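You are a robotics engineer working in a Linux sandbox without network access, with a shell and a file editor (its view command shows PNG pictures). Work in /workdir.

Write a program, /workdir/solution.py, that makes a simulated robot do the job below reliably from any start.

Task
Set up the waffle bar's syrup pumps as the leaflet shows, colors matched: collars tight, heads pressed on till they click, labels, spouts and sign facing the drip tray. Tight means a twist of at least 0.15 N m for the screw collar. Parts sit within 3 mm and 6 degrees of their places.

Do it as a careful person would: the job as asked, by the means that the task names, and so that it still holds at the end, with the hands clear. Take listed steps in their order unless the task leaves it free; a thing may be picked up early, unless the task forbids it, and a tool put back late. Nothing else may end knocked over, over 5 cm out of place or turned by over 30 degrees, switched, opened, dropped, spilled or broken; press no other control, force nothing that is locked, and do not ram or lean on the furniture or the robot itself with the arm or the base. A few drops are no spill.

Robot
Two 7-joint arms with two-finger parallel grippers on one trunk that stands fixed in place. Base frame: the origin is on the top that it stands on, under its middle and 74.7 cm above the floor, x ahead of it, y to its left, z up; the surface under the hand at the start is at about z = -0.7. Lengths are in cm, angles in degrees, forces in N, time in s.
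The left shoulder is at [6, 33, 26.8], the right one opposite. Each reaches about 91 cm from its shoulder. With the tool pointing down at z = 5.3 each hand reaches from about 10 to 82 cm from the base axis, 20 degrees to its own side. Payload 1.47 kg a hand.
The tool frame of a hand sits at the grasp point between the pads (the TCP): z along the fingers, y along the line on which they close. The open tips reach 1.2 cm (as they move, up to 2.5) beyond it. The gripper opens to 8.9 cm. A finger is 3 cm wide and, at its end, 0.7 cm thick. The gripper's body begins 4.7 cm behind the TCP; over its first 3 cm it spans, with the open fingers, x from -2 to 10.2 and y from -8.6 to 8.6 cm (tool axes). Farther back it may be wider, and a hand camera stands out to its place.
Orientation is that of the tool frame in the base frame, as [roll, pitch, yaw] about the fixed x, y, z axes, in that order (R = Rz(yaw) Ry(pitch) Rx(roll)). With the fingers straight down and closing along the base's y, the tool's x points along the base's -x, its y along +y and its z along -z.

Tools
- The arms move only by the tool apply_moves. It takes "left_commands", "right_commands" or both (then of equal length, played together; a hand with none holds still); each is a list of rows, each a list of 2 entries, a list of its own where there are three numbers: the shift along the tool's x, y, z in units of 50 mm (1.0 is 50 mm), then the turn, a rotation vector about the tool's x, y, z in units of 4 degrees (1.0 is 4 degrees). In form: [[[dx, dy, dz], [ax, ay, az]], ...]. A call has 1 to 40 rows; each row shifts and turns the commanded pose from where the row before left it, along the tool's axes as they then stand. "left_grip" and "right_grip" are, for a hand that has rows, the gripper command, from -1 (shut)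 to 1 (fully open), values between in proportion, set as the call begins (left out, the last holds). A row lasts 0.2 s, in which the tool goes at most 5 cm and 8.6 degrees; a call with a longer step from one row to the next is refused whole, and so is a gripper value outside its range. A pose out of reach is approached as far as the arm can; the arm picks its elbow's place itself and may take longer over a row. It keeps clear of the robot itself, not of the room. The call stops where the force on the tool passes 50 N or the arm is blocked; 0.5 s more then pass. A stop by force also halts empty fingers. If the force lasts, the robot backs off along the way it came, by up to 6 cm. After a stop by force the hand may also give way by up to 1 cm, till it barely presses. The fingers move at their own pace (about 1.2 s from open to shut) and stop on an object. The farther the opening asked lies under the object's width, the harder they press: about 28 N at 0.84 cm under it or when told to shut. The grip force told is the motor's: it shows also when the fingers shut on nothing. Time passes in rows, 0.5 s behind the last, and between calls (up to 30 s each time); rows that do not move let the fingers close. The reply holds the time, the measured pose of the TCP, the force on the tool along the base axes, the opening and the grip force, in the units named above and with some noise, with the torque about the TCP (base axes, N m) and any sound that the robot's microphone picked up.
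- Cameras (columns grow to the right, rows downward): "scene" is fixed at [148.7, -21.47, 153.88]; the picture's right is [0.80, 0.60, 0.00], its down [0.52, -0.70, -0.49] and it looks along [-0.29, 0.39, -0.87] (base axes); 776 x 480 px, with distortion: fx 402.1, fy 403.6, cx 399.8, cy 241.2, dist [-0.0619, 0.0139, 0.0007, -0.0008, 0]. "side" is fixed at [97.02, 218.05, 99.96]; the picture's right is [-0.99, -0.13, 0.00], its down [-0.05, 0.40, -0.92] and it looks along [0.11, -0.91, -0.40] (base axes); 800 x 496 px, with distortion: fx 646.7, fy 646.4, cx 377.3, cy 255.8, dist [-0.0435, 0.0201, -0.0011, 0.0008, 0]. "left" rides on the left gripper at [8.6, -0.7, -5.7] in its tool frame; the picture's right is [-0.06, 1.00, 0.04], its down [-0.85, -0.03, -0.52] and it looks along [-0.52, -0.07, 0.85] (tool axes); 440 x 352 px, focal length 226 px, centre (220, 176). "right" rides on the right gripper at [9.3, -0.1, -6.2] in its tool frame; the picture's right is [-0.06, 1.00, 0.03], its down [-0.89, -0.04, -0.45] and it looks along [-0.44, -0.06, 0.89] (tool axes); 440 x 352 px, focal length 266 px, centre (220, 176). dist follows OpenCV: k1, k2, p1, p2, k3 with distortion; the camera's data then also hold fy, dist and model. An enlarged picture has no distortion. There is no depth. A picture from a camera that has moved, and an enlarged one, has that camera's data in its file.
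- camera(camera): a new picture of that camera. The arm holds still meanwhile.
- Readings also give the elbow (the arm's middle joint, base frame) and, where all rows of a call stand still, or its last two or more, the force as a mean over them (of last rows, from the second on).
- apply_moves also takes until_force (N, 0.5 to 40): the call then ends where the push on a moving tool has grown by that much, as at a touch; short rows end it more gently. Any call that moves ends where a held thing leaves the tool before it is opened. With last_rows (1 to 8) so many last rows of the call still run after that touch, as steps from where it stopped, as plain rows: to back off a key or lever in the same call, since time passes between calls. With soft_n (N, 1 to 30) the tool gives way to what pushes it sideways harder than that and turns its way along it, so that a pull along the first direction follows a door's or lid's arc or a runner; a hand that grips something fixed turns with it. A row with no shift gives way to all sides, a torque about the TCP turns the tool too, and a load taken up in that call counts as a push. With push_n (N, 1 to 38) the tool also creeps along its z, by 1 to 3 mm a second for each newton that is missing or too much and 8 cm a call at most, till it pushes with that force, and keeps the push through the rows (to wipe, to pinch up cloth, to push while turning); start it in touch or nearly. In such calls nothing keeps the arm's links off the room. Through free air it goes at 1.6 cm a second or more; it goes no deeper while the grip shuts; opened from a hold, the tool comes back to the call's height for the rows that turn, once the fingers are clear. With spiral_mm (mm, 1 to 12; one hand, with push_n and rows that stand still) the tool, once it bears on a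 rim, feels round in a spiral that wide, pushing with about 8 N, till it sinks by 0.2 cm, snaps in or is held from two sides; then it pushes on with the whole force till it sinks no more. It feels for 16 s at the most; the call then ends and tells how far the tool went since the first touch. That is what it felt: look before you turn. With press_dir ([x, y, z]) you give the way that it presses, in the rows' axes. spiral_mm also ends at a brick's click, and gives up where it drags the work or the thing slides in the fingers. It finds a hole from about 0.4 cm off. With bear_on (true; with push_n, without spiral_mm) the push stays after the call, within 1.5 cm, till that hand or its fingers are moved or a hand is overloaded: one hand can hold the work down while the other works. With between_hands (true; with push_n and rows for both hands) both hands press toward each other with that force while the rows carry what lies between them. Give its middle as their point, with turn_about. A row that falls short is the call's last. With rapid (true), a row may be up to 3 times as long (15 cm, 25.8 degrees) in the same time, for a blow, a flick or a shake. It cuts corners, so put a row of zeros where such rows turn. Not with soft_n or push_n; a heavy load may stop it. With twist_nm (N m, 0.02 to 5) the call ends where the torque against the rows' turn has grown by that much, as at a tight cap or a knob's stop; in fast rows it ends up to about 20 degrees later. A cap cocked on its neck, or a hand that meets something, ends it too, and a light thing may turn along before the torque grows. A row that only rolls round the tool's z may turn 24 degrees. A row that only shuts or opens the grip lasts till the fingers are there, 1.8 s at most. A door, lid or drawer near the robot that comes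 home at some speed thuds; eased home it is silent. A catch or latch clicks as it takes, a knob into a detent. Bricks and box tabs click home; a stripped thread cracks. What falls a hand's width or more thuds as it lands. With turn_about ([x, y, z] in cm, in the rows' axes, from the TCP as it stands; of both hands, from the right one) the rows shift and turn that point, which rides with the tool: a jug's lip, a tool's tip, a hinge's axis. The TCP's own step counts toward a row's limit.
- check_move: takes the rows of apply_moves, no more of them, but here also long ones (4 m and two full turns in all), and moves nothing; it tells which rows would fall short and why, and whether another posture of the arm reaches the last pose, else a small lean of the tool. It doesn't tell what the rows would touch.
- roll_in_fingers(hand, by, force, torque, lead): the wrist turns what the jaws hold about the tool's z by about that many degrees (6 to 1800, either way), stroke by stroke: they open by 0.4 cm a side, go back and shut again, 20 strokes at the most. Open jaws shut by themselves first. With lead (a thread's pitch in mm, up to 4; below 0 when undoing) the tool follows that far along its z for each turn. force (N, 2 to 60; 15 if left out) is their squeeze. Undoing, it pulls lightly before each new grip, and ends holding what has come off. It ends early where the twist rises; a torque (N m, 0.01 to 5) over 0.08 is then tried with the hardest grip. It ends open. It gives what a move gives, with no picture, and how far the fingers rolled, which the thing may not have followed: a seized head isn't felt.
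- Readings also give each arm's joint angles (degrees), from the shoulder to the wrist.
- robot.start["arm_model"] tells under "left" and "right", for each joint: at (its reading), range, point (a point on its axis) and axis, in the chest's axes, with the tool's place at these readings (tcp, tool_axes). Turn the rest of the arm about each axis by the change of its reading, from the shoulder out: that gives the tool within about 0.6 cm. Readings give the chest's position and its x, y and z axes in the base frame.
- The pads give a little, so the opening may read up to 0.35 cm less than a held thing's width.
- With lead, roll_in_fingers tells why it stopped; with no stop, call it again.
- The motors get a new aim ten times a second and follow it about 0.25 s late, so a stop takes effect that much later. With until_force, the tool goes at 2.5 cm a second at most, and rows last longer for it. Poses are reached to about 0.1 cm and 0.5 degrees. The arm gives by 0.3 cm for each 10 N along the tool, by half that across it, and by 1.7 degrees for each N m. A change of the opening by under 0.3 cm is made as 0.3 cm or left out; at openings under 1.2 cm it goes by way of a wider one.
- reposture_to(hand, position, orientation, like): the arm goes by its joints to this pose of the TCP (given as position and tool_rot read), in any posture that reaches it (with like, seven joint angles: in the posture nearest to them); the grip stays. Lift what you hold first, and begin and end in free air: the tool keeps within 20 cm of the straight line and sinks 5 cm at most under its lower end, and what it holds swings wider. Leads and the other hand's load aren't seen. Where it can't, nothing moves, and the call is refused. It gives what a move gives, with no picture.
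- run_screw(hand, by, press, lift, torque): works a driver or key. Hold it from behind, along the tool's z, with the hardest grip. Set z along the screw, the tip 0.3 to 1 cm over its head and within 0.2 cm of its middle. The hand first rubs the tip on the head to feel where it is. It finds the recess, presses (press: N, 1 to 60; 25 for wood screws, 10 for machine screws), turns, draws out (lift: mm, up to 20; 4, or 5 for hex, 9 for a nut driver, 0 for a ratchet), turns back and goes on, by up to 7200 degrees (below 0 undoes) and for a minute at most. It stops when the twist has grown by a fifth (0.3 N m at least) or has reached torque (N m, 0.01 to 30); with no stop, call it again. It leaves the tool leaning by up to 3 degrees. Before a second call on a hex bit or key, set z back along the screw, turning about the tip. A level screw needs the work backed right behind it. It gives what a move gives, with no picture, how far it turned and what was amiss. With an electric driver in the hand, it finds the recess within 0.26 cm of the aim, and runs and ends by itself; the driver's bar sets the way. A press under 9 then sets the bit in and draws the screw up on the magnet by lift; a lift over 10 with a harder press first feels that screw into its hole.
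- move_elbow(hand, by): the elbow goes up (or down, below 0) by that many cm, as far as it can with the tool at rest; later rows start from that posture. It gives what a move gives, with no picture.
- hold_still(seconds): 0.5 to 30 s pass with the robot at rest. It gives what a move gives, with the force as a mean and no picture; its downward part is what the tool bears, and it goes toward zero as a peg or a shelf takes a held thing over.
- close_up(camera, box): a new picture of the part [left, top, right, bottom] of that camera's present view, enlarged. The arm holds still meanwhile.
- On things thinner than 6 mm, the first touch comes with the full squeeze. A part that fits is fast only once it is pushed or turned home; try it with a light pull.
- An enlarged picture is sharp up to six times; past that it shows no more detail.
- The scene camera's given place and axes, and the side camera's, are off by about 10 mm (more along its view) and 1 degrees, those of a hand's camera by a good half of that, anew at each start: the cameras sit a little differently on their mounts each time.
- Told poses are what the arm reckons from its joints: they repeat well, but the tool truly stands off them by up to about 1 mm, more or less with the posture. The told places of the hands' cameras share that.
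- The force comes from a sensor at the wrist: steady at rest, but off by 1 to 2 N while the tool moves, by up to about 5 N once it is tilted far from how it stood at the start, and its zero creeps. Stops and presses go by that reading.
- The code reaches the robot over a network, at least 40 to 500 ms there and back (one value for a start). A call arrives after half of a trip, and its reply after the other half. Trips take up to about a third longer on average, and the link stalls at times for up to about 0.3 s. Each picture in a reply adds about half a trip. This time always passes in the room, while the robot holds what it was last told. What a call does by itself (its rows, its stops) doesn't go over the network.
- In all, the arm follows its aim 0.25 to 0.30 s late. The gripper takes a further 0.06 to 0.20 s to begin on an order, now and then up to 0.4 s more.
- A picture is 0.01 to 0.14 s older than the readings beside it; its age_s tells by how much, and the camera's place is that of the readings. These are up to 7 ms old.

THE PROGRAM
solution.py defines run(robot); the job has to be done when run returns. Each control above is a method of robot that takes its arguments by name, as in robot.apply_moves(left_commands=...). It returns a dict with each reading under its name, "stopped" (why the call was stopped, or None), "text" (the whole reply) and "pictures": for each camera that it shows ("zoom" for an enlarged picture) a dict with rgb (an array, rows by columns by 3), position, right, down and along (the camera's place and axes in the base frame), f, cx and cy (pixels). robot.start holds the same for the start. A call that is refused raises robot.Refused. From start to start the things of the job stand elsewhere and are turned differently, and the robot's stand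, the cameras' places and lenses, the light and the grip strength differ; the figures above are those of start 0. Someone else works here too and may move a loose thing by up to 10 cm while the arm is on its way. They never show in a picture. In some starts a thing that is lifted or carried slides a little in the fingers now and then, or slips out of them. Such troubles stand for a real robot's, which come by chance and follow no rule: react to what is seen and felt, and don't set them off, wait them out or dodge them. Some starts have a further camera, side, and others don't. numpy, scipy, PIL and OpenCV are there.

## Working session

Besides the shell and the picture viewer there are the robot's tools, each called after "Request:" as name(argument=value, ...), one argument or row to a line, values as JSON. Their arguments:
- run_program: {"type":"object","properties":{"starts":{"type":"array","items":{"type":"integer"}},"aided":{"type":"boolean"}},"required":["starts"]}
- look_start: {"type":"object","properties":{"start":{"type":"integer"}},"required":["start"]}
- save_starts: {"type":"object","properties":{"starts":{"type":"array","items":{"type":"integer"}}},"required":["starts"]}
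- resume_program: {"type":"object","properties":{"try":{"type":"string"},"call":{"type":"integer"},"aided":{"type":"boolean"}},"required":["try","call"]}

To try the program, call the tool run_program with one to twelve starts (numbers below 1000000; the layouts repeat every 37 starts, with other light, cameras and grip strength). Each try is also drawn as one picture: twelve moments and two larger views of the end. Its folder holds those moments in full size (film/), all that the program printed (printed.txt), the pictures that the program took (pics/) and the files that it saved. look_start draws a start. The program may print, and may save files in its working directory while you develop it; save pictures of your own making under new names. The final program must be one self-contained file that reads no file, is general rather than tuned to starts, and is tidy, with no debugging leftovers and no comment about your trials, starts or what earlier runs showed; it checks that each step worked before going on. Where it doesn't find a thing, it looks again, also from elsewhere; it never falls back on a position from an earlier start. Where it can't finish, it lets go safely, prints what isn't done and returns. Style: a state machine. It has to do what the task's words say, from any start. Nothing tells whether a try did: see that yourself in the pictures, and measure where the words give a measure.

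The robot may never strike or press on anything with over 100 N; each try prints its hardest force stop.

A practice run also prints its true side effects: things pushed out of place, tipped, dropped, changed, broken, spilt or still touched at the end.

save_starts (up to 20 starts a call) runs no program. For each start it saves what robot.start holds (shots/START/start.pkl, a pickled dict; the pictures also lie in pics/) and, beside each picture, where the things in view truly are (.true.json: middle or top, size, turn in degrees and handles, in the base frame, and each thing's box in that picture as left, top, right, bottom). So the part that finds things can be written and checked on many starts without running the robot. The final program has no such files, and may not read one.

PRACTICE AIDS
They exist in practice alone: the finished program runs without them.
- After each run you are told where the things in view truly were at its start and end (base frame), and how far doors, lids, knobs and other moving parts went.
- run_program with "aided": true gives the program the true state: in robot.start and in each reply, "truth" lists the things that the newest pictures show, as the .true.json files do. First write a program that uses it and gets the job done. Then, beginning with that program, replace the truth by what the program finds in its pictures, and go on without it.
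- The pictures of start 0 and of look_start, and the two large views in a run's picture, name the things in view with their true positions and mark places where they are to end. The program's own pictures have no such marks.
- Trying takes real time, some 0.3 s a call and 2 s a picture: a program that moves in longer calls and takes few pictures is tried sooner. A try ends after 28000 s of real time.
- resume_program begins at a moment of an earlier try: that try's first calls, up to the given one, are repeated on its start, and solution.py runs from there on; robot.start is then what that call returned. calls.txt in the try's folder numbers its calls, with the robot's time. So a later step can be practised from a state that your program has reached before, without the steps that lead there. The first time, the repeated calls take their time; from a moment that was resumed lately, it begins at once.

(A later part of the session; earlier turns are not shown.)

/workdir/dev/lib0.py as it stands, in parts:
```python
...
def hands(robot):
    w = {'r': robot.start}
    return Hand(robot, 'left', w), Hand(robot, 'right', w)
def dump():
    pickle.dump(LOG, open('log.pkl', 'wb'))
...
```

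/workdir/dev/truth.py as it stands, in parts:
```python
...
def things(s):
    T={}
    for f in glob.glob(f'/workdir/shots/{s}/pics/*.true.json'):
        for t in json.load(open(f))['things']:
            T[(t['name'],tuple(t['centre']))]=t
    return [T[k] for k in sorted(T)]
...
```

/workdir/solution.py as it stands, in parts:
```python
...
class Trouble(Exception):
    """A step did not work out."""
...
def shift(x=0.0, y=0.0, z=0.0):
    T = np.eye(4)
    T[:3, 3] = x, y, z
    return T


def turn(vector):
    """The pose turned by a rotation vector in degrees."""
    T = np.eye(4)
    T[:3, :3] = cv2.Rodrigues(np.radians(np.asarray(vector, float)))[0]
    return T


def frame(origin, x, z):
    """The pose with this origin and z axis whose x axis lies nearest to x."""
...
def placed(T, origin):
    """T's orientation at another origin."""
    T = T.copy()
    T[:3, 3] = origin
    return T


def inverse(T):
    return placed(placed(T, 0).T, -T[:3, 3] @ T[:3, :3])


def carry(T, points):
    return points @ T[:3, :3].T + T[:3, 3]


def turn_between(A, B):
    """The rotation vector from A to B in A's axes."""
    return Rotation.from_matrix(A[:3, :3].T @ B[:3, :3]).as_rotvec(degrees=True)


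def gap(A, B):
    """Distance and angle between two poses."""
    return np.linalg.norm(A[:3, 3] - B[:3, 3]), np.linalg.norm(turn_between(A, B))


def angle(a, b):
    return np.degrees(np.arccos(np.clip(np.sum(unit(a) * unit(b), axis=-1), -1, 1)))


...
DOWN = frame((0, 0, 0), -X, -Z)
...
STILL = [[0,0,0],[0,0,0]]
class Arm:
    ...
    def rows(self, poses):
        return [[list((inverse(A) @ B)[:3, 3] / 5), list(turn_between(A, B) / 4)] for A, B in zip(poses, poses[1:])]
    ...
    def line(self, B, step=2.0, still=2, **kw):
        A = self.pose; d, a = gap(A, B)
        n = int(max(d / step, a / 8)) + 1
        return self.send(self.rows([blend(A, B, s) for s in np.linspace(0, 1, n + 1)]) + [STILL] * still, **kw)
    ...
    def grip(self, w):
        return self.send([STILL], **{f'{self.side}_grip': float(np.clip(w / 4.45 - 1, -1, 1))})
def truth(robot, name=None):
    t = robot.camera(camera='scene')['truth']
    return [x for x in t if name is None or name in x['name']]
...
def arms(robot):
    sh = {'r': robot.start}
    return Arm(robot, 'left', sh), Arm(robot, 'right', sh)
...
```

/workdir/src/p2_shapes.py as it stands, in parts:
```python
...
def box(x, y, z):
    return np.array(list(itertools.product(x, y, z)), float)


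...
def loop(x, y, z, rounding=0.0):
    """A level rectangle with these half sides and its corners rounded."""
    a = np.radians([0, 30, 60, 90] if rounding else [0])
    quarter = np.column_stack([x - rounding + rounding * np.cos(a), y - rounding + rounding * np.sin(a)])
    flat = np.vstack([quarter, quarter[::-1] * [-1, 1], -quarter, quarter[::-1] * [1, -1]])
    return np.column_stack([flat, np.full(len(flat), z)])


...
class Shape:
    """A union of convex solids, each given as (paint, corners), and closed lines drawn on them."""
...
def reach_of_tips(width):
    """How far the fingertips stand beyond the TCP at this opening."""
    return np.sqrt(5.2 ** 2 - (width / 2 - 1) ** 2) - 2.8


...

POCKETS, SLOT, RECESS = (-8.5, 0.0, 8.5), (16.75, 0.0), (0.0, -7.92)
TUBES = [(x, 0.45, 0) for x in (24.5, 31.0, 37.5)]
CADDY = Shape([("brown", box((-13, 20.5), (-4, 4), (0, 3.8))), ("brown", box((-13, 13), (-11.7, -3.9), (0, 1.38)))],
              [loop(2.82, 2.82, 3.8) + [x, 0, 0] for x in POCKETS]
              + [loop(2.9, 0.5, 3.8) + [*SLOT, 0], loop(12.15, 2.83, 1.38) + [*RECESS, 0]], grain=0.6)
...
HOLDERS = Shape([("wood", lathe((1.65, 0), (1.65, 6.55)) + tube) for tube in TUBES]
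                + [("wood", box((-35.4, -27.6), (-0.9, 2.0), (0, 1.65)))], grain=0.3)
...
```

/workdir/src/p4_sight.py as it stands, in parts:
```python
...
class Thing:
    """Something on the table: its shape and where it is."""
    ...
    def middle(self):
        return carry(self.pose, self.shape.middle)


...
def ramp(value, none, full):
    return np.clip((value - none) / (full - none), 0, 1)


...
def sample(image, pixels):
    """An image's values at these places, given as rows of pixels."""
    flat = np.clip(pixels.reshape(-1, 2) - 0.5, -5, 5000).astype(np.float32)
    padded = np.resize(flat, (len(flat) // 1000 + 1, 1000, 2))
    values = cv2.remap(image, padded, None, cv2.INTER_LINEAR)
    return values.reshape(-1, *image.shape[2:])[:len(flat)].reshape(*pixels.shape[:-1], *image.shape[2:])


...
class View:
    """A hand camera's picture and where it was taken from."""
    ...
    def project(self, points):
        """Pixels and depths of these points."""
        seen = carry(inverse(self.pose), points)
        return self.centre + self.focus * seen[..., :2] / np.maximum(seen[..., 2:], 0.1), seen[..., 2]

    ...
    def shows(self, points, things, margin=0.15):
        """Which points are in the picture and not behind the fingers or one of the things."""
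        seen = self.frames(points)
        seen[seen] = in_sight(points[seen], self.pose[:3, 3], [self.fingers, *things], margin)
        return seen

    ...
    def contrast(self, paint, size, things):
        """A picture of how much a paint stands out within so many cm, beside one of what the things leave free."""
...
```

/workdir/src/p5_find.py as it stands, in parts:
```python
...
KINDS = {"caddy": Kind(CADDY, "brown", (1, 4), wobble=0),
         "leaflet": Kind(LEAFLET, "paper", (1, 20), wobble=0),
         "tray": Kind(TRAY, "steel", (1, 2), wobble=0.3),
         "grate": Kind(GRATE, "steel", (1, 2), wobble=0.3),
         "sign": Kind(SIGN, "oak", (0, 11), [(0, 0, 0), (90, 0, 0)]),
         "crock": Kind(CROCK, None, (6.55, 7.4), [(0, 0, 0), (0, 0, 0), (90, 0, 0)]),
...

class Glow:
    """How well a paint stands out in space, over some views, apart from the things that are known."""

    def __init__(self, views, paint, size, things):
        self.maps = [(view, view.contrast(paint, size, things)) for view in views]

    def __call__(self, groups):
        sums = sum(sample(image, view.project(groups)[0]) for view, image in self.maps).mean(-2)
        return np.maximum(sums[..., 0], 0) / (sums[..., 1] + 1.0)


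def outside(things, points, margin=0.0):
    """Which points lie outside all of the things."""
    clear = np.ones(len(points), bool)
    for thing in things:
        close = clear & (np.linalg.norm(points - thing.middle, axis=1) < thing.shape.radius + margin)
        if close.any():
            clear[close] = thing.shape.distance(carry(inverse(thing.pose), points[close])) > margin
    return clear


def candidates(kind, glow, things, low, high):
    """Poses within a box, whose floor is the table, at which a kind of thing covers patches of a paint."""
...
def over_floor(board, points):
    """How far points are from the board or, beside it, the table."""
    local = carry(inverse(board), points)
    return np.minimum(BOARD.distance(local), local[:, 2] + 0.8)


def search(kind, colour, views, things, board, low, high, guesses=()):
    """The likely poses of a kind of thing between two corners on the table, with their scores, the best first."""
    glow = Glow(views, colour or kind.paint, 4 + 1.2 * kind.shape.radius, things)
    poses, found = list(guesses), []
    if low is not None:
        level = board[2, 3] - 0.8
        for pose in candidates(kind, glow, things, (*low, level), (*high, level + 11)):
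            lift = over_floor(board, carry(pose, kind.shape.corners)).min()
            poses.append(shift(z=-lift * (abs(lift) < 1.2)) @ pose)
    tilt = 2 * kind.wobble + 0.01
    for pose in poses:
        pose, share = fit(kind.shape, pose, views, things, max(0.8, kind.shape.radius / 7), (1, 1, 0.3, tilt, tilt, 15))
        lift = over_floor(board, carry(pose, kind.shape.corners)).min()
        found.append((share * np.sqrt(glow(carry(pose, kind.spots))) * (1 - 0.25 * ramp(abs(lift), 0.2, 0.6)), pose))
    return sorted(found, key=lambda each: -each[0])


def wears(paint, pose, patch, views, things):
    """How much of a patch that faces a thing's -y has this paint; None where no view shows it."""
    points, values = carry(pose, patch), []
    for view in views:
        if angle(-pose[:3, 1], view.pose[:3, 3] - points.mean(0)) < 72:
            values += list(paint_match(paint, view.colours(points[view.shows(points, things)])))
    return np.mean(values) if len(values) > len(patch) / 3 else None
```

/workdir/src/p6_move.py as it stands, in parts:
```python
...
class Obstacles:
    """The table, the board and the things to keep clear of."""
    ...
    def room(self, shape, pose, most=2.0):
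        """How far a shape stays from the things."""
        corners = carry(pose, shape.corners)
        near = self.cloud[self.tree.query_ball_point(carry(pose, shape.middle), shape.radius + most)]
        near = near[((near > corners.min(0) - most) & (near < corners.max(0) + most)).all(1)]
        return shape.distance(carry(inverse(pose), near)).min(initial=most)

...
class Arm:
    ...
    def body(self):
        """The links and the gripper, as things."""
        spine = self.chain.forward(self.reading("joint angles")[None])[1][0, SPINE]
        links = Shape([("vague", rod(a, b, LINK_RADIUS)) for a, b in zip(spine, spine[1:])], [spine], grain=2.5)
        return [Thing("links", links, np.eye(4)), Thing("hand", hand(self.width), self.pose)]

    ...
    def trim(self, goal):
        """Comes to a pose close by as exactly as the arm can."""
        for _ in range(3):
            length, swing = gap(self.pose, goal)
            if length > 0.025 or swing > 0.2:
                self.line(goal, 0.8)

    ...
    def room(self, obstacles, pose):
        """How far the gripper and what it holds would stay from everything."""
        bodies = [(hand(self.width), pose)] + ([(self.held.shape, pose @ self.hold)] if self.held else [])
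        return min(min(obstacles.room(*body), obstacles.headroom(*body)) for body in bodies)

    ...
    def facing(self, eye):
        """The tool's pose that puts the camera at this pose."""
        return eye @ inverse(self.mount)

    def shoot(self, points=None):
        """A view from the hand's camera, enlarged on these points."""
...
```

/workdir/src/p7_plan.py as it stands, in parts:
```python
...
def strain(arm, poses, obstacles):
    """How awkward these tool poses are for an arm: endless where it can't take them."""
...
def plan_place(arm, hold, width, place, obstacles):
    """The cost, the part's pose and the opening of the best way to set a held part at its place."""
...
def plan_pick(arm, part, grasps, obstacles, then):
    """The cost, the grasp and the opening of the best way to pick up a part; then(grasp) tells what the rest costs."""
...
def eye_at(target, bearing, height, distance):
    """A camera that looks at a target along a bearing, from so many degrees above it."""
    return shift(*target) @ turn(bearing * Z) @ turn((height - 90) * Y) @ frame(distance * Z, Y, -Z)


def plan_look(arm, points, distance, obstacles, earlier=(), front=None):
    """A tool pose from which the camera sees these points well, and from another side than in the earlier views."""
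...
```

```bash
cd /workdir; python - <<'E'
s = open('src/p5_find.py').read()
a = s.index('class Glow'); b = s.index('def outside')
s = s[:a] + '''class Glow:
    """How well a paint stands out in space, over some views, apart from known things that wear it too."""

    def __init__(self, views, paint, size, alike):
        self.maps = [(view, view.contrast(paint, size, alike)) for view in views]

    def __call__(self, groups):
        sums = sum(sample(image, view.project(groups)[0]) for view, image in self.maps).mean(-2)
        return np.maximum(sums[..., 0], 0) / (sums[..., 1] + 1.0)

    def where_seen(self, points, things):
        sums = sum(sample(image, view.project(points[view.shows(points, things, 0.0)])[0]).sum(0) for view, image in self.maps)
        return max(sums[0], 0) / (sums[1] + 0.5 * len(points))


''' + s[b:]
a = s.index('def search'); b = s.index('def wears')
s = s[:a] + '''def search(name, colour, views, things, board, area=None, guesses=()):
    """The likely poses of a thing, from guesses or in an area of the table, with their scores, the best first."""
    kind = KINDS[name]
    alike = [thing for thing in things if thing.name in ("leaflet", "links", "hand")
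             or thing.name in KINDS and (KINDS[thing.name].paint, thing.colour) == (kind.paint, colour)]
    glow = Glow(views, colour or kind.paint, 4 + 1.2 * kind.shape.radius, alike)
    poses, found = list(guesses), []
    if area is not None:
        level = board[2, 3] - 0.8
        for pose in candidates(kind, glow, things, (*area[0], level), (*area[1], level + 11)):
            lift = over_floor(board, carry(pose, kind.shape.corners)).min()
            poses.append(shift(z=-lift * (abs(lift) < 1.2)) @ pose)
    tilt = 2 * kind.wobble + 0.01
    for pose in poses:
        pose, share = fit(kind.shape, pose, views, things, max(0.8, kind.shape.radius / 7), (1, 1, 0.3, tilt, tilt, 15))
        skin = carry(pose, kind.shape.skin)
        lift = over_floor(board, skin).min()
        afloat = ramp(abs(lift), 0.2, 0.6) * (lift < 0 or outside(things, skin, 0.3).all())
        found.append((share * np.sqrt(glow.where_seen(carry(pose, kind.spots), things)) * (1 - 0.25 * afloat), pose))
    return sorted(found, key=lambda each: -each[0])


''' + s[b:]
s += '''

MARKS = {"crock": (box(np.linspace(-1.9, 1.9, 6), [-2.7], np.linspace(3.1, 6.0, 6)), (0, 90, 180, 270)),
         "sign": (box(np.linspace(-2.2, 2.2, 7), [-0.42], np.linspace(6.0, 9.4, 7)), (0, 180))}


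def marked_way(part, views, things):
    """A part's pose with its label or face where the views show it; None if they leave that open."""
    patch, spins = MARKS[part.name]
    poses = [part.pose @ turn(spin * Z) for spin in spins]
    if part.name == "sign":
        poses += [pose @ shift(z=10) @ turn(180 * Y) for pose in poses]
    shares = [wears(part.colour or "black", pose, patch, views, things) for pose in poses]
    scores = np.array([0.17 if share is None else share for share in shares])
    second, first = np.argsort(scores)[-2:]
    return poses[first] if scores[first] > scores[second] + 0.1 else None
'''
open('src/p5_find.py','w').write(s)
E
cat > src/p8_job.py <<'E'


# ------------------------------------------------------------------ the job

class Fitting:
    """How a part goes home.

    Its seat is so high over the board; it may touch from the entry above that, stand proud until it is screwed or
    pressed on, be let drop by a little, and be turned by any of the spins.
    """

    def __init__(self, height, entry, proud=0.0, drop=0.0, spins=(0,)):
        self.height, self.entry, self.proud, self.drop, self.spins = height, entry, proud, drop, spins


FITTINGS = {"tray": Fitting(0.7, 0.7, spins=(0, 180)),
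            "grate": Fitting(1.9, 0.6, drop=0.45, spins=(0, 180)),
            "crock": Fitting(1.2, 2.6),
            "barrel": Fitting(3.6, 6.6, spins=ALL_ROUND),
            "collar": Fitting(9.3, 4.5, proud=0.6, spins=ALL_ROUND),
            "head": Fitting(12.35, 1.45, proud=0.9),
            "sign": Fitting(1.8, 2.0)}
TABLE = np.array([(20, -66), (82, 70)])
SURVEY = [(38, 46, 42, 0, 80), (38, 22, 42, 0, 80), (40, -2, 32, 0, 72), (48, 22, 32, -90, 60),
          (70, 6, 30, 180, 55), (60, 14, 42, 180, 85), (58, 42, 42, 180, 80), (46, 42, 42, 180, 80)]
SURE, TRIES, TWIST = 0.15, 6, 0.25


class Place:
    """Where one part has to end, and the place that it sits on."""

    def __init__(self, name, seat, colour=None, base=None):
        self.name, self.colour, self.base, self.fitting = name, colour, base, FITTINGS[name]
        self.seat = seat @ shift(z=self.fitting.height)
        self.part, self.secured, self.done, self.tries = None, False, False, 0

    def __str__(self):
        return f"{self.colour} {self.name}" if self.colour else f"{self.name} on the {self.base}" if self.base else self.name

    def misfit(self, pose):
        """How far a pose is off this place: sideways, upward and turned."""
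        offset = carry(inverse(self.seat) @ pose, self.part.shape.middle) - self.part.shape.middle
        turned = angle(pose[:3, 2], Z)
        if self.fitting.spins is not ALL_ROUND:
            turned = min(gap(self.seat @ turn(spin * Z), pose)[1] for spin in self.fitting.spins)
        return np.linalg.norm(offset[:2]), offset[2], turned


def surroundings(thing, margin):
    """Points that enclose a thing with a margin."""
    corners = carry(thing.pose, thing.shape.corners)
    return np.vstack([corners + margin * way for way in (X, -X, Y, -Y)])


def sprinkle(thing):
    """A few points all over a thing."""
    return carry(thing.pose, thing.shape.skin[::len(thing.shape.skin) // 50])


class Job:
    """The state machine: each state is a method that gives the next one."""

    def __init__(self, robot):
        readings = dict(robot.start)
        self.robot, self.arms = robot, [Arm(robot, side, readings) for side in ("right", "left")]
        self.board = shift(42, 0, 0) @ turn(90 * Z)
        self.things = [Thing("clutter", Shape([("vague", box((-60, 60), (-35, 15), (0, 12)))], [loop(1, 1, 0)], 2.0), self.board)]
        self.places, self.place, self.arm, self.views = [], None, self.arms[0], []
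        self.grasp, self.opening, self.setbacks = None, OPEN, 0

    def run(self):
        state = self.survey
        while state:
            try:
                state = state()
            except (Trouble, self.robot.Refused) as trouble:
                print(f"{self.place or 'survey'}: {trouble}")
                self.setbacks += 1
                if self.place:
                    self.place.tries += 1
                state = None if state == self.finish else self.finish if self.setbacks > 40 else self.recover
        missing = [str(place) for place in self.places if not place.done] if self.places else ["everything"]
        print(f"Not done: {', '.join(missing)}." if missing else "The syrup pumps are set up.")

    # -------------------------------------------------------------- getting about and looking

    def other(self, arm):
        return self.arms[arm is self.arms[0]]

    def besides(self, *left_out):
        """The known things and the other arm, but for these."""
        return [thing for thing in self.things if thing not in left_out] + self.other(self.arm).body()

    def obstacles(self, *left_out):
        return Obstacles(self.board, self.besides(self.arm.held, *left_out))

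    def travel(self, pose):
        self.arm.travel(pose, self.obstacles())

    def park(self):
        side = np.sign(self.arm.chain.points[0, 1])
        rest = shift(36, 58 * side, 30) @ turn(-90 * side * Z) @ DOWN
        if gap(self.arm.pose, rest)[0] > 3:
            self.travel(rest)

    def use(self, arm):
        """Goes on with this arm, with the other one out of its way."""
        self.arm = self.other(arm)
        self.park()
        self.arm = arm

    def nearer(self, point):
        return self.arms[int(point[1] > (-4 if self.arm is self.arms[1] else 4))]

    def look(self, points, framed, distance, earlier=(), front=None, left_out=None):
        """A view of some points from a new side, enlarged to what is framed."""
        if not self.arm.held and self.arm.width < OPEN - 0.5:
            self.arm.grip(OPEN)
        obstacles = self.obstacles()
        obstacles.things = [thing for thing in obstacles.things if thing is not left_out]
        self.arm.travel(plan_look(self.arm, points, distance, obstacles, earlier, front), obstacles)
        return self.arm.shoot(framed)

    def look_at(self, thing, earlier, front=None):
        distance = 18 + 0.7 * thing.shape.radius
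        return self.look(sprinkle(thing), surroundings(thing, 4), distance, earlier, front, thing)

    def tour(self, offset=0):
        """Views of the whole table, from both hands."""
        views = []
        for arm in self.arms:
            self.use(arm)
            arm.grip(OPEN)
            side = np.sign(arm.chain.points[0, 1])
            for x, y, z, bearing, height in SURVEY:
                self.travel(arm.facing(eye_at((x, (y + offset) * side, z), (bearing + 3 * offset) * side, height, 0)))
                views.append(arm.shoot())
        return views

    def note(self, name, colour, views, area, count=1, guesses=()):
        """Adds the likeliest things of a kind in these views to the known ones."""
        if name == "barrel":
            guesses = [self.board @ shift(*tube) @ shift(z=0.3) for tube in TUBES]
        if name == "sign":
            guesses = [self.board @ shift(*STAND)]
        added = []
        for score, pose in search(name, colour, views, self.things, self.board, area, guesses):
            thing = Thing(name, KINDS[name].shape, pose, colour)
            if score > 0.6 * SURE and len(added) < count and outside(added, sprinkle(thing), 0.3).mean() > 0.8:
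                added.append(thing)
        self.things += added
        return added

    def forget(self, part):
        self.things.remove(part)
        self.place.part, self.place.secured = None, False

    # -------------------------------------------------------------- states

    def survey(self):
        """Finds the caddy, sets the cameras right by it, reads its labels and finds the parts."""
        views = self.tour(4 * (self.setbacks % 3))
        lenses = [arm.lens for arm in self.arms]
        best = (0.0, None, None)
        for lens in lenses:
            lens.offset, lens.cast = np.eye(4), np.zeros(3, np.float32)
        for _, pose in distinct(search("caddy", None, views, [], self.board, TABLE))[:3]:
            for lens in lenses:
                lens.offset = np.eye(4)
            for reach in (3, 1.5, 1, 0.5):
                pose, share = fit(CADDY, pose, views, reach=reach, slack=(3, 3, 2, 0.01, 0.01, 5), lenses=lenses)
            best = max(best, (share, pose, [lens.offset for lens in lenses]), key=lambda way: way[0])
        if best[0] < 0.45:
            raise Trouble("the caddy was not found")
        self.board = board = best[1]
        self.things = [Thing("caddy", CADDY, board), Thing("holders", HOLDERS, board)]
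        wood = carry(board, box(range(-37, 43, 2), range(-27, 5, 2), [0]))
        for lens, lens.offset in zip(lenses, best[2]):
            colours = np.vstack([view.colours(wood[view.shows(wood, self.things)]) for view in views if view.lens is lens])
            lens.cast = np.float32(np.median(colours, 0) - np.log([225, 200, 150]))
        behind = [board @ shift(x, y, -0.8) @ turn(spin * Z) for x in range(-10, 11, 4) for y in (17, 20, 23, 26) for spin in (-6, 0, 6)]
        self.note("leaflet", None, views, None, guesses=behind)
        self.note("sign", None, views, None)
        for name, colours, count in (("grate", [None], 1), ("tray", [None], 1), ("crock", COLOURS, 1), ("head", COLOURS, 1),
                                     ("collar", [None], 3), ("barrel", [None], 3)):
            for colour in colours:
                self.note(name, colour, views, TABLE, count)
        return self.read_labels

    def read_labels(self):
        """Reads which colour belongs in which pocket, and lists the places in the leaflet's order."""
        board = self.board
        patches = [box(x + np.linspace(-2.6, 2.6, 12), [-4.02], (2.1, 2.5, 2.9)) for x in POCKETS]
        points, views = carry(board, np.vstack(patches)), []
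        while len(views) < 3:
            views.append(self.look(points, points, 24, views, -board[:3, 1]))
            shares = [{colour: wears(colour, board, patch, views, self.things[1:]) or 0 for colour in COLOURS} for patch in patches]
            orders = sorted((sum(share[colour] for share, colour in zip(shares, order)), order)
                            for order in itertools.permutations(COLOURS))
            if orders[-1][0] > orders[-2][0] + 0.2:
                break
        pockets = [(board @ shift(x), colour) for x, colour in zip(POCKETS, orders[-1][1])]
        tray = Place("tray", board @ shift(*RECESS))
        crocks = [Place("crock", seat, colour) for seat, colour in pockets]
        barrels = [Place("barrel", seat, None, crock) for (seat, _), crock in zip(pockets, crocks)]
        collars = [Place("collar", seat, None, barrel) for (seat, _), barrel in zip(pockets, barrels)]
        heads = [Place("head", seat, colour, barrel) for (seat, colour), barrel in zip(pockets, barrels)]
        self.places = [tray, Place("grate", board @ shift(*RECESS), None, tray), *crocks, *barrels, *collars, *heads,
                       Place("sign", board @ shift(*SLOT))]
        return self.choose

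    def choose(self):
        """Takes the next place of the leaflet's present step, and a part for it."""
        waiting = [place for place in self.places if not place.done]
        waiting = [place for place in waiting if place.name == waiting[0].name and place.tries < TRIES]
        if not waiting:
            return self.finish
        self.place = place = min(waiting, key=lambda each: each.tries // 2)
        taken = [each.part for each in self.places]
        loose = [thing for thing in self.things if (thing.name, thing.colour) == (place.name, place.colour) and thing not in taken]
        place.part = place.part or (loose[0] if loose else None)
        if place.base:
            base = place.base.part
            place.seat[:2, 3] = carry(base.pose, base.shape.corners[:, 2].max() * Z)[:2]
        return self.locate if place.part else self.seek

    def seek(self):
        """Looks over the whole table again for a part that is missing."""
        if not self.note(self.place.name, self.place.colour, self.tour((5, -6, 9)[self.place.tries % 3]), TABLE):
            raise Trouble("the part was not found")
        return self.choose

    def trace(self):
        """Looks for a part round where it last was."""
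        place, views = self.place, []
        spot = np.append(np.clip(place.part.middle[:2], *TABLE), self.board[2, 3] + 2)
        self.forget(place.part)
        while len(views) < 3:
            views.append(self.look(box((-8, 0, 8), (-8, 0, 8), [0]) + spot, None, 27, views))
        self.note(place.name, place.colour, views, np.clip([spot[:2] - 16, spot[:2] + 16], *TABLE))
        raise Trouble("the part is not where it was")

    def locate(self):
        """Looks closely at the part from several sides."""
        place, part = self.place, self.place.part
        self.use(self.nearer(part.middle))
        self.views = views = []
        while len(views) < 3:
            views.append(self.look_at(part, views))
        others = self.besides(part)
        reach = part.shape.radius + 1
        score, pose = search(part.name, part.colour, views, others, self.board,
                             [part.middle[:2] - reach, part.middle[:2] + reach], [part.pose])[0]
        if score < SURE:
            return self.trace
        moved = np.linalg.norm(carry(pose, part.shape.middle) - part.middle)
        part.pose = pose
        if moved > 2.5:
            raise Trouble("the part is not where it was")
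        self.refine(part, views)
        while part.name in MARKS:
            pose = marked_way(part, views, others)
            if pose is not None:
                part.pose = pose
                break
            if len(views) > 5:
                raise Trouble("the part's front can't be seen")
            views.append(self.look_at(part, views))
        return self.plan

    def refine(self, part, views):
        """Fits a part to these views; one that nearly stands upright does so."""
        others = self.besides(part)
        pose, _ = fit(part.shape, part.pose, views, others, 0.4)
        if angle(pose[:3, 2], Z) < np.degrees(0.15 / part.shape.radius) + 1:
            upright = frame((0, 0, 0), pose[:3, 0], Z)
            upright = placed(upright, carry(pose, part.shape.middle) - carry(upright, part.shape.middle))
            pose, _ = fit(part.shape, upright, views, others, 0.3, (1, 1, 1, 0.01, 0.01, 15))
        part.pose = pose

    def plan(self):
        """Chooses the arm and the grasp."""
        place, part = self.place, self.place.part
        if place.fitting.spins is ALL_ROUND:
            part.pose = frame(part.pose[:3, 3], Z + 0.01 * X, part.pose[:3, 2])
        obstacles = Obstacles(self.board, [thing for thing in self.things if thing is not part])
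        for arm in (self.arm, self.other(self.arm)):
            cost, self.grasp, self.opening = plan_pick(
                arm, part, GRASPS[part.name], obstacles,
                lambda grasp: plan_place(arm, inverse(grasp.pose), grasp.width, place, obstacles)[0])
            if cost < np.inf:
                self.use(arm)
                return self.pick
        raise Trouble("there is no way to grasp the part")

    def pick(self):
        """Makes sure that the part is still there, grasps it and lifts it."""
        arm, part, grasp = self.arm, self.place.part, self.grasp
        arm.grip(max(self.opening, 5))
        self.travel(part.pose @ grasp.pose @ shift(z=-4 - max(carry(inverse(grasp.pose), part.shape.corners)[:, 2].min() * -1, 0)))
        view = arm.shoot(surroundings(part, 2))
        pose, share = fit(part.shape, part.pose, [view], self.besides(part), 0.6, (0.5, 0.5, 0.03, 0.5, 0.5, 3))
        if share < 0.2 or gap(pose, part.pose)[0] > 0.45:
            raise Trouble("the part is not where it was")
        self.refine(part, self.views + [view])
        goal = part.pose @ grasp.pose
        arm.grip(self.opening)
        arm.trim(goal @ shift(z=-2.5))
        if arm.line(goal, 0.25, until_force=5):
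            if gap(arm.pose, goal)[0] > 0.3:
                raise Trouble("the fingers met something")
            arm.line(goal @ shift(z=-0.25))
        arm.grip(0)
        if abs(arm.width - grasp.width) > min(0.3, 0.6 * grasp.width):
            raise Trouble("the fingers did not get the part")
        arm.held, arm.hold, arm.held_width = part, inverse(arm.pose) @ part.pose, arm.width
        lift = 7.5 if part.name == "barrel" and part.pose[2, 2] > 0.7 else 3.5
        if arm.line(shift(z=lift) @ arm.pose, 0.5, until_force=20):
            raise Trouble("the part is caught")
        return self.carry_over

    def carry_over(self):
        """Brings the part over its place and lines it up by the hand's camera."""
        arm, place, part = self.arm, self.place, self.place.part
        self.review_hold()
        cost, seat, self.opening = plan_place(arm, arm.hold, arm.held_width, place, self.obstacles())
        if cost == np.inf:
            raise Trouble("the part can't be set in the way it is held")
        self.goal = seat
        over = shift(z=place.fitting.entry + 1) @ seat
        self.travel(shift(z=1.5) @ over @ inverse(arm.hold))
        for _ in range(3):
            arm.trim(over @ inverse(arm.hold))
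            if self.review_hold() < 0.1:
                break
        arm.trim(over @ inverse(arm.hold))
        return self.insert

    def review_hold(self):
        """Sees how the part lies in the fingers; gives how far that differs from what was thought."""
        arm, part = self.arm, self.arm.held
        view = arm.shoot(surroundings(part, 1.5))
        pose, _ = fit(part.shape, part.pose, [view], (), 0.6, (0.1, 0.02, 0.1, 0.2, 2, 1), arm.pose)
        change = np.linalg.norm(carry(pose, part.shape.corners) - carry(part.pose, part.shape.corners), axis=1).max()
        part.pose, arm.hold = pose, inverse(arm.pose) @ pose
        return change

    def above_seat(self):
        return self.arm.held.pose[2, 3] - self.place.seat[2, 3]

    def insert(self):
        """Lowers the part into its place, feeling for the opening where it lands on the rim."""
        arm, fitting = self.arm, self.place.fitting
        enough = fitting.proud + max(fitting.drop, 0.3)
        arm.line(shift(z=fitting.proud - 0.3) @ self.goal @ inverse(arm.hold), 0.12, until_force=4)
        down = list(-arm.pose[2, :3])
        if self.above_seat() > enough:
            arm.rows([STILL] * 4, push_n=10, spiral_mm=4, press_dir=down)
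        if self.above_seat() > enough:
            raise Trouble("the part does not go in")
        if self.place.name == "head":
            self.place.secured = "snap" in str(arm.rows([STILL] * 12, push_n=24, press_dir=down).get("heard"))
        self.let_go()
        return {"collar": self.tighten, "head": self.press}.get(self.place.name, self.check)

    def let_go(self):
        """Eases off, opens the fingers and draws them back."""
        arm = self.arm
        arm.held = None
        arm.grip(self.opening)
        arm.line(arm.pose @ shift(z=-6), 1.0)

    def over_pump(self, tips, width):
        """The easiest pose with the tool straight down on this place's axis and its fingertips so high over the seat."""
        seat = self.place.seat
        tools = [seat @ shift(z=tips + reach_of_tips(width)) @ turn(spin * Z) @ DOWN for spin in ALL_ROUND]
        costs = strain(self.arm, tools, self.obstacles()) + [gap(tool, self.arm.pose)[1] / 90 for tool in tools]
        return tools[np.argmin(costs)]

    def tighten(self):
        """Screws the collar down until the twist rises."""
        arm, place = self.arm, self.place
        tool = self.over_pump(place.fitting.proud + 0.35, 3.73)
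        arm.grip(5.5)
        self.travel(shift(z=6) @ tool)
        if arm.line(tool, 0.4, until_force=5):
            raise Trouble("the fingers met something")
        arm.trim(tool)
        for _ in range(3):
            reply = arm.call("roll_in_fingers", hand=arm.side, by=540, force=15, torque=TWIST, lead=3.0)
            if "rose to the torque" in (reply["stopped"] or ""):
                place.secured = True
                break
        arm.line(shift(z=7) @ arm.pose, 1.0)
        if not place.secured:
            raise Trouble("the collar does not come tight")
        return self.check

    def press(self):
        """Presses on the head with the shut fingertips until it clicks."""
        arm, place = self.arm, self.place
        if not place.secured:
            tool = self.over_pump(2.5, 0)
            arm.grip(0)
            self.travel(shift(z=3) @ tool)
            arm.line(tool, 0.15, until_force=4)
            place.secured = "snap" in str(arm.rows([STILL] * 14, push_n=38).get("heard"))
            arm.line(shift(z=6) @ arm.pose, 1.0)
        return self.check

    def check(self):
        """Looks whether the part sits at its place."""
        place, part = self.place, self.place.part
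        part.pose, views = placed(self.goal, place.seat[:3, 3]), []
        while len(views) < 2:
            views.append(self.look_at(part, views, None if views else -self.board[:3, 1]))
        score, part.pose = search(part.name, part.colour, views, self.besides(part), self.board, None, [part.pose])[0]
        self.refine(part, views)
        sideways, upward, turned = place.misfit(part.pose)
        if sideways > 0.3 or abs(upward) > 0.3 or turned > 6:
            raise Trouble("the part does not sit right")
        place.done = True
        return self.choose

    def recover(self):
        """Gets clear after a setback."""
        arm = self.arm
        if not self.places:
            return self.survey if self.setbacks < 3 else self.finish
        if arm.held:
            arm.line(shift(z=self.place.fitting.entry + 1) @ arm.pose, 0.5)
            return self.carry_over if self.place.tries < TRIES else self.finish
        if arm.room(self.obstacles(), arm.pose) < 1.5:
            arm.grip(max(arm.width + 0.8, self.opening))
            arm.line(arm.pose @ shift(z=-6), 1.0)
        return self.choose

    def finish(self):
        """Takes both hands out of the way."""
        for self.arm in (self.arm, self.other(self.arm)):
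            self.park()


def run(robot):
    Job(robot).run()
E
python - <<'E'
s = open('/workdir/src/p2_shapes.py').read()
s = s.replace("POCKETS, SLOT, RECESS = (-8.5, 0.0, 8.5), (16.75, 0.0), (0.0, -7.92)", "COLOURS = (\"red\", \"orange\", \"blue\")\nPOCKETS, SLOT, RECESS, STAND = (-8.5, 0.0, 8.5), (16.75, 0.0), (0.0, -7.92), (-31.5, 0.55, 0.4)")
open('/workdir/src/p2_shapes.py','w').write(s)
s = open('/workdir/src/p5_find.py').read()
s = s.replace('''def wears(''', '''def distinct(found):
    """Those of some scored poses that are not close to a better one."""
    return [(score, pose) for k, (score, pose) in enumerate(found) if all(gap(pose, better)[0] > 3 for _, better in found[:k])]


def wears(''')
open('/workdir/src/p5_find.py','w').write(s)
E
cat > dev/wrap.py <<'E'


# ================= DEV WRAPPER (not part of the final program) =================
import pickle, os, sys, time, traceback, copy
np.set_printoptions(precision=2, suppress=True, linewidth=220)
MID = dict(caddy=(3.75,-3.85,1.9), tray=(0,0,.9), grate=(0,0,.7), sign=(0,0,5), crock=(0,0,4.5), barrel=(0,0,5.1), collar=(0,0,.8), head=(0,-2,1.25), leaflet=(0,0,13.25))
class Dev: n = 0; out = None; truth = {}; job = None; t0 = time.time(); pics = 0
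def log(*a):
    print(f'{Dev.n:4d}', *a, file=Dev.out or sys.stdout, flush=True)
def pv(T): return f"{T[:3,3].round(2)} z{T[:3,2].round(2)} yaw{np.degrees(np.arctan2(T[1,0],T[0,0])):.1f}"
def terr(name, pose):
    m = carry(pose, np.array(MID[name], float))
    ts = [t for t in Dev.truth.values() if t['name'].split()[-1] == name]
    if not ts: return ''
    t = min(ts, key=lambda t: np.linalg.norm(m - t['centre']))
    return f"ERR{(m - t['centre']).round(2)} tilt {angle(pose[:3,2], Z):.1f}/{t['tilt']} yaw {t['yaw']}"
class Recorder:
    def __init__(self, robot):
        self._r, self.start, self.Refused = robot, robot.start, robot.Refused
        self._k = 0; self._dump(('start', {}, robot.start))
    def _dump(self, item):
        name, kw, r = item
        if isinstance(r, dict) and r.get('pictures'):
            r = dict(r); r['pictures'] = {k: {**p, 'rgb': cv2.imencode('.jpg', np.ascontiguousarray(p['rgb']), [cv2.IMWRITE_JPEG_QUALITY, 98, cv2.IMWRITE_JPEG_SAMPLING_FACTOR, cv2.IMWRITE_JPEG_SAMPLING_FACTOR_444])[1]} for k, p in r['pictures'].items()}
        with open('calls.pkl', 'ab') as f: pickle.dump((Dev.n, name, kw, r), f)
    def __getattr__(self, name):
        if name.startswith('_'): raise AttributeError(name)
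        def call(**kw):
            Dev.n += 1
            opts = {k: (np.round(v, 2).tolist() if not isinstance(v, str) else v) for k, v in kw.items() if 'commands' not in k and k not in ('box', 'like', 'camera', 'hand')}
            try: r = getattr(self._r, name)(**kw)
            except self.Refused as e:
                log('   REFUSED', name, opts, e); self._dump((name, kw, str(e))); raise
            self._dump((name, kw, r))
            if name == 'close_up':
                Dev.pics += 1; Dev.truth = dict(enumerate(r.get('truth') or []))
                log('   .pic', kw['camera'])
            else:
                side = kw.get('hand') or ('left' if 'left_commands' in kw else 'right')
                extra = {k: v for k, v in r.items() if k not in ('pictures','text','truth','t','chest position','chest axes','arm_model') and not k.startswith(('left_','right_')) and 'joints allow' not in k and v is not None}
                if name != 'check_move': log('   ' + ('!' if extra or set(opts) - {side + '_grip'} else '.') + side[0], name[:5], len(kw.get(side + '_commands', [])), opts or '', r.get(side + '_position'), r.get(side + '_tool_rot'), 'F', r.get(side + '_force'), 'w', r.get(side + '_gripper_width'), extra or '')
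            return r
        return call
def snapshot(job, name):
    st = dict(name=name, n=Dev.n)
    shapes = {id(k.shape): n for n, k in KINDS.items()}; shapes[id(HOLDERS)] = 'holders'
    class P(pickle.Pickler):
        def persistent_id(self, o):
            if isinstance(o, Shape) and id(o) in shapes: return ('shape', shapes[id(o)])
            if o is job.robot: return ('robot', 0)
            if o is job.arms[0].readings: return ('readings', 0)
            if isinstance(o, View): return ('view', (getattr(o, 'n', 0), job.arms[1].lens is o.lens))
            if isinstance(o, Fitting): return ('fitting', [n for n, f in FITTINGS.items() if f is o][0])
    import io; b = io.BytesIO(); P(b).dump(job.__dict__); st['job'] = b.getvalue()
    with open('states.pkl', 'ab') as f: pickle.dump(st, f)
def records(path):
    out = []
    with open(path, 'rb') as f:
        while True:
            try: out.append(pickle.load(f))
            except Exception: return out
def decode(r):
    if isinstance(r, dict) and r.get('pictures'):
        r = dict(r); r['pictures'] = {k: {**p, 'rgb': cv2.imdecode(p['rgb'], 1)} for k, p in r['pictures'].items()}
    return r
def view_of(rec, lens):
    n, name, kw, r = rec; r = decode(r); side = kw['camera']
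    T = shift(*r[side+'_position']); T[:3,:3] = Rotation.from_euler('xyz', r[side+'_tool_rot'], degrees=True).as_matrix()
    v = View(r['pictures']['zoom'], lens, T, r[side+'_gripper_width']); v.n = n; v.truth = r.get('truth'); return v
def restore(folder, n, robot, readings):
    import io
    st = [s for s in records(folder + '/states.pkl') if s['n'] <= n]
    st = [s for s in st if s['n'] == st[-1]['n']][0]
    calls = {c[0]: c for c in records(folder + '/calls.pkl')}; views = []
    class U(pickle.Unpickler):
        def find_class(self, module, name):
            return globals()[name] if name in ('Thing','Lens','Arm','Chain','Place','Grasp','Shape') else super().find_class(module, name)
        def persistent_load(self, p):
            k, v = p
            if k == 'view':
                if v[0] not in calls: return None
                views.append((view_of(calls[v[0]], None), v[1])); return views[-1][0]
            return {'shape': lambda: HOLDERS if v == 'holders' else KINDS[v].shape, 'robot': lambda: robot, 'readings': lambda: readings, 'fitting': lambda: FITTINGS[v]}[k]()
    job = Job.__new__(Job); job.__dict__.update(U(io.BytesIO(st['job'])).load())
    for v, left in views: v.lens = job.arms[int(left)].lens
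    Dev.job = job
    return job, st
def spy(owner, name, after):
    f = owner[name] if isinstance(owner, dict) else getattr(owner, name)
    def g(*a, **k):
        t = time.process_time(); r = f(*a, **k); after(r, time.process_time() - t, *a, **k); return r
    if isinstance(owner, dict): owner[name] = g
    else: setattr(owner, name, g)
def state_spy(name):
    f = getattr(Job, name)
    def g(self):
        log(f'== {name} [{self.place}] {self.arm.side} {time.time() - Dev.t0:.0f}s')
        if Dev.out: snapshot(self, name)
        try: return f(self)
        except Trouble as e: log('TROUBLE', e); raise
    setattr(Job, name, g)
for _n in 'survey read_labels choose seek trace locate plan pick carry_over insert tighten press check recover finish hand_over put_down inspect straighten'.split():
    if hasattr(Job, _n): state_spy(_n)
def _search(r, t, name, colour, *a, **k):
    d = distinct(r)[:4]
    log(' search', name, colour or '', [round(float(s), 2) for s, _ in d], pv(r[0][1]) if r else '', terr(name, r[0][1]) if r else '', f'{t:.1f}s')
spy(globals(), 'search', _search)
spy(globals(), 'plan_pick', lambda r, t, arm, part, *a: log(' plan_pick', arm.side, f'{r[0]:.1f}', r[1] and pv(part.pose @ r[1].pose), r[2], f'{t:.1f}s'))
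spy(globals(), 'marked_way', lambda r, t, *a: log(' marked', None if r is None else pv(r)))
spy(Arm, 'shoot', lambda r, t, *a: setattr(r, 'n', Dev.n))
spy(Arm, 'route', lambda r, t, *a: t > 3 and log(' slow route', f'{t:.1f}s'))
spy(Job, 'refine', lambda r, t, self, part, *a: log(' refine', part.name, pv(part.pose), terr(part.name, part.pose)))
spy(Job, 'review_hold', lambda r, t, self, *a: log(' hold', np.round(r, 2), 'vs grasp', (self.arm.hold @ self.grasp.pose)[:3,3].round(2), turn_between(np.eye(4), self.arm.hold @ self.grasp.pose).round(1), terr(self.arm.held.name, self.arm.held.pose)))
spy(Job, 'above_seat', lambda r, t, *a: log(' above', round(r, 2)))
spy(Place, 'misfit', lambda r, t, *a: log(' misfit', np.round(r, 2)))
def _fit(r, t, shape, pose, views, *a, **k):
    if sys._getframe(2).f_code.co_name not in ('search',): log('   fit', sys._getframe(2).f_code.co_name, len(views), f'share {r[1]:.2f}', (carry(r[0], shape.middle) - carry(pose, shape.middle)).round(2), f'{gap(pose, r[0])[1]:.1f}')
spy(globals(), 'fit', _fit)
def run(robot):
    Dev.out = open('trace.txt', 'w')
    if RESUME: Dev.n = RESUME[1]
    robot = Recorder(robot)
    try:
        if RESUME:
            job, st = restore('/workdir/runs/' + RESUME[0], RESUME[1], robot, dict(robot.start))
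            first = getattr(job, RESUME[2] if len(RESUME) > 2 else st['name'])
            def once(): del job.survey; return first
            job.survey = once
        else: job = Job(robot)
        Dev.job = job
        job.run()
    except Exception:
        log(traceback.format_exc()); print(traceback.format_exc()[-600:])
    print(f'calls {Dev.n} pics {Dev.pics} real {time.time() - Dev.t0:.0f}s cpu {time.process_time():.0f}s')
E
cat > mk.sh <<'E'
#!/bin/bash
# mk.sh final | dev ['("run",call[,"state"])'] [extra.py]
cd /workdir
if [ "$1" = final ]; then cat src/p*.py > solution.py
else (cat src/p*.py; echo; echo "RESUME = ${2:-None}"; cat dev/wrap.py $3) > solution.py; fi
python -m py_compile solution.py && wc -l solution.py
E
chmod +x mk.sh; ./mk.sh dev
```

```text
1497 solution.py
```

Request:
run_program(
  starts=[0,3],
  aided=true,
)

```text
start 0: the program ran to its end; ended at 0 s after 0 calls; force stops 0; side effects: none; picture: runs/017_start0/film.png
truly, at the start (base frame, cm): maple syrup crock middle [33.7, -31.8, 3.8], turned -36.0 degrees; blueberry syrup crock middle [58.6, -36.5, 3.8], turned -59.0 degrees; strawberry syrup crock middle [52.7, -19.5, 4.6], turned 95.0 degrees; pump barrel middle [32.1, 38.9, 0.9], turned 45.0 degrees; pump barrel middle [34.2, 32.3, 1.1], turned 25.0 degrees; pump barrel middle [44.7, 40.8, 1.1], turned 18.0 degrees; long drip tray middle [63.6, -17.1, 1.0], turned 95.0 degrees; drip grate middle [61.2, 11.8, 0.8], turned 95.0 degrees; waffle bar sign middle [43.8, -27.2, 5.5], turned -85.0 degrees; screw collar middle [68.3, 14.1, 0.9], turned 134.0 degrees; screw collar middle [42.4, 33.3, 0.9], turned 91.0 degrees; screw collar middle [49.1, 47.8, 0.9], turned 50.0 degrees; orange pump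 head middle [56.1, 39.6, 1.3], turned -94.0 degrees; blue pump head middle [42.7, 47.4, 1.3], turned 109.0 degrees; red pump head middle [64.6, 41.5, 1.3], turned 103.0 degrees; syrup caddy middle [45.3, 8.3, 2.0], turned 95.0 degrees
truly, at the end (base frame, cm): maple syrup crock middle [33.7, -31.8, 3.8], turned -36.0 degrees; blueberry syrup crock middle [58.6, -36.5, 3.8], turned -59.0 degrees; strawberry syrup crock middle [52.7, -19.5, 4.6], turned 95.0 degrees; pump barrel middle [32.1, 38.9, 0.9], turned 45.0 degrees; pump barrel middle [34.2, 32.3, 1.1], turned 25.0 degrees; pump barrel middle [44.7, 40.8, 1.1], turned 18.0 degrees; long drip tray middle [63.6, -17.1, 1.0], turned 95.0 degrees; drip grate middle [61.2, 11.8, 0.8], turned 95.0 degrees; waffle bar sign middle [43.8, -27.2, 5.5], turned -85.0 degrees; screw collar middle [68.3, 14.1, 0.9], turned 134.0 degrees; screw collar middle [42.4, 33.3, 0.9], turned 91.0 degrees; screw collar middle [49.1, 47.8, 0.9], turned 50.0 degrees; orange pump head middle [56.1, 39.6, 1.3], turned -94.0 degrees; blue pump head middle [42.7, 47.4, 1.3], turned 109.0 degrees; red pump head middle [64.6, 41.5, 1.3], turned 103.0 degrees; syrup caddy middle [45.3, 8.3, 2.0], turned 95.0 degrees
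Traceback (most recent call last):
  File "solution.py", line 1494, in run
    job.run()
    ~~~~~~~^^
  File "solution.py", line 991, in run
    state = state()
  File "solution.py", line 1461, in g
    if Dev.out: snapshot(self, name)
                ~~~~~~~~^^^^^^^^^^^^
  File "solution.py", line 1417, in snapshot
    import io; b = io.BytesIO(); P(b).dump(job.__dict__); st['job'] = b.getvalue()
                                 ~~~~~~~~~^^^^^^^^^^^^^^
_pickle.PicklingError: Can't pickle <class '<run_path>.Arm'>: import of module '<run_path>' failed

calls 0 pics 0 real 0s cpu 1s

start 3: the program ran to its end; ended at 0 s after 0 calls; force stops 0; side effects: none; picture: runs/017_start3/film.png
truly, at the start (base frame, cm): maple syrup crock middle [24.5, -27.1, 4.4], turned -164.0 degrees; blueberry syrup crock middle [34.1, -27.0, 5.2], turned -57.0 degrees; strawberry syrup crock middle [45.2, -30.9, 5.2], turned 88.0 degrees; pump barrel middle [33.6, 18.8, 1.8], turned 162.0 degrees; pump barrel middle [53.6, 20.7, 1.8], turned -80.0 degrees; pump barrel middle [42.0, 35.6, 1.8], turned 44.0 degrees; long drip tray middle [56.2, -29.8, 1.6], turned 88.0 degrees; drip grate middle [57.3, -0.8, 1.4], turned 88.0 degrees; waffle bar sign middle [35.4, -37.6, 6.1], turned 86.0 degrees; screw collar middle [33.4, 31.0, 1.5], turned -72.0 degrees; screw collar middle [49.2, 25.0, 1.5], turned -51.0 degrees; screw collar middle [61.3, 37.5, 1.4], turned 98.0 degrees; orange pump head middle [54.6, 26.3, 2.0], turned -111.0 degrees; blue pump head middle [53.2, 36.6, 2.0], turned 93.0 degrees; red pump head middle [65.2, 19.4, 2.0], turned 90.0 degrees; syrup caddy middle [41.0, -2.5, 2.6], turned 88.0 degrees
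truly, at the end (base frame, cm): maple syrup crock middle [24.5, -27.1, 4.4], turned -164.0 degrees; blueberry syrup crock middle [34.1, -27.0, 5.2], turned -57.0 degrees; strawberry syrup crock middle [45.2, -30.9, 5.2], turned 88.0 degrees; pump barrel middle [33.6, 18.8, 1.8], turned 162.0 degrees; pump barrel middle [53.6, 20.7, 1.8], turned -80.0 degrees; pump barrel middle [42.0, 35.6, 1.8], turned 44.0 degrees; long drip tray middle [56.2, -29.8, 1.6], turned 88.0 degrees; drip grate middle [57.3, -0.8, 1.4], turned 88.0 degrees; waffle bar sign middle [35.4, -37.6, 6.1], turned 86.0 degrees; screw collar middle [33.4, 31.0, 1.5], turned -72.0 degrees; screw collar middle [49.2, 25.0, 1.5], turned -51.0 degrees; screw collar middle [61.3, 37.5, 1.4], turned 98.0 degrees; orange pump head middle [54.6, 26.3, 2.0], turned -111.0 degrees; blue pump head middle [53.2, 36.6, 2.0], turned 93.0 degrees; red pump head middle [65.2, 19.4, 2.0], turned 90.0 degrees; syrup caddy middle [41.0, -2.5, 2.6], turned 88.0 degrees
Traceback (most recent call last):
  File "solution.py", line 1494, in run
    job.run()
    ~~~~~~~^^
  File "solution.py", line 991, in run
    state = state()
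  File "solution.py", line 1461, in g
    if Dev.out: snapshot(self, name)
                ~~~~~~~~^^^^^^^^^^^^
  File "solution.py", line 1417, in snapshot
    import io; b = io.BytesIO(); P(b).dump(job.__dict__); st['job'] = b.getvalue()
                                 ~~~~~~~~~^^^^^^^^^^^^^^
_pickle.PicklingError: Can't pickle <class '<run_path>.Arm'>: import of module '<run_path>' failed

calls 0 pics 0 real 0s cpu 1s
```

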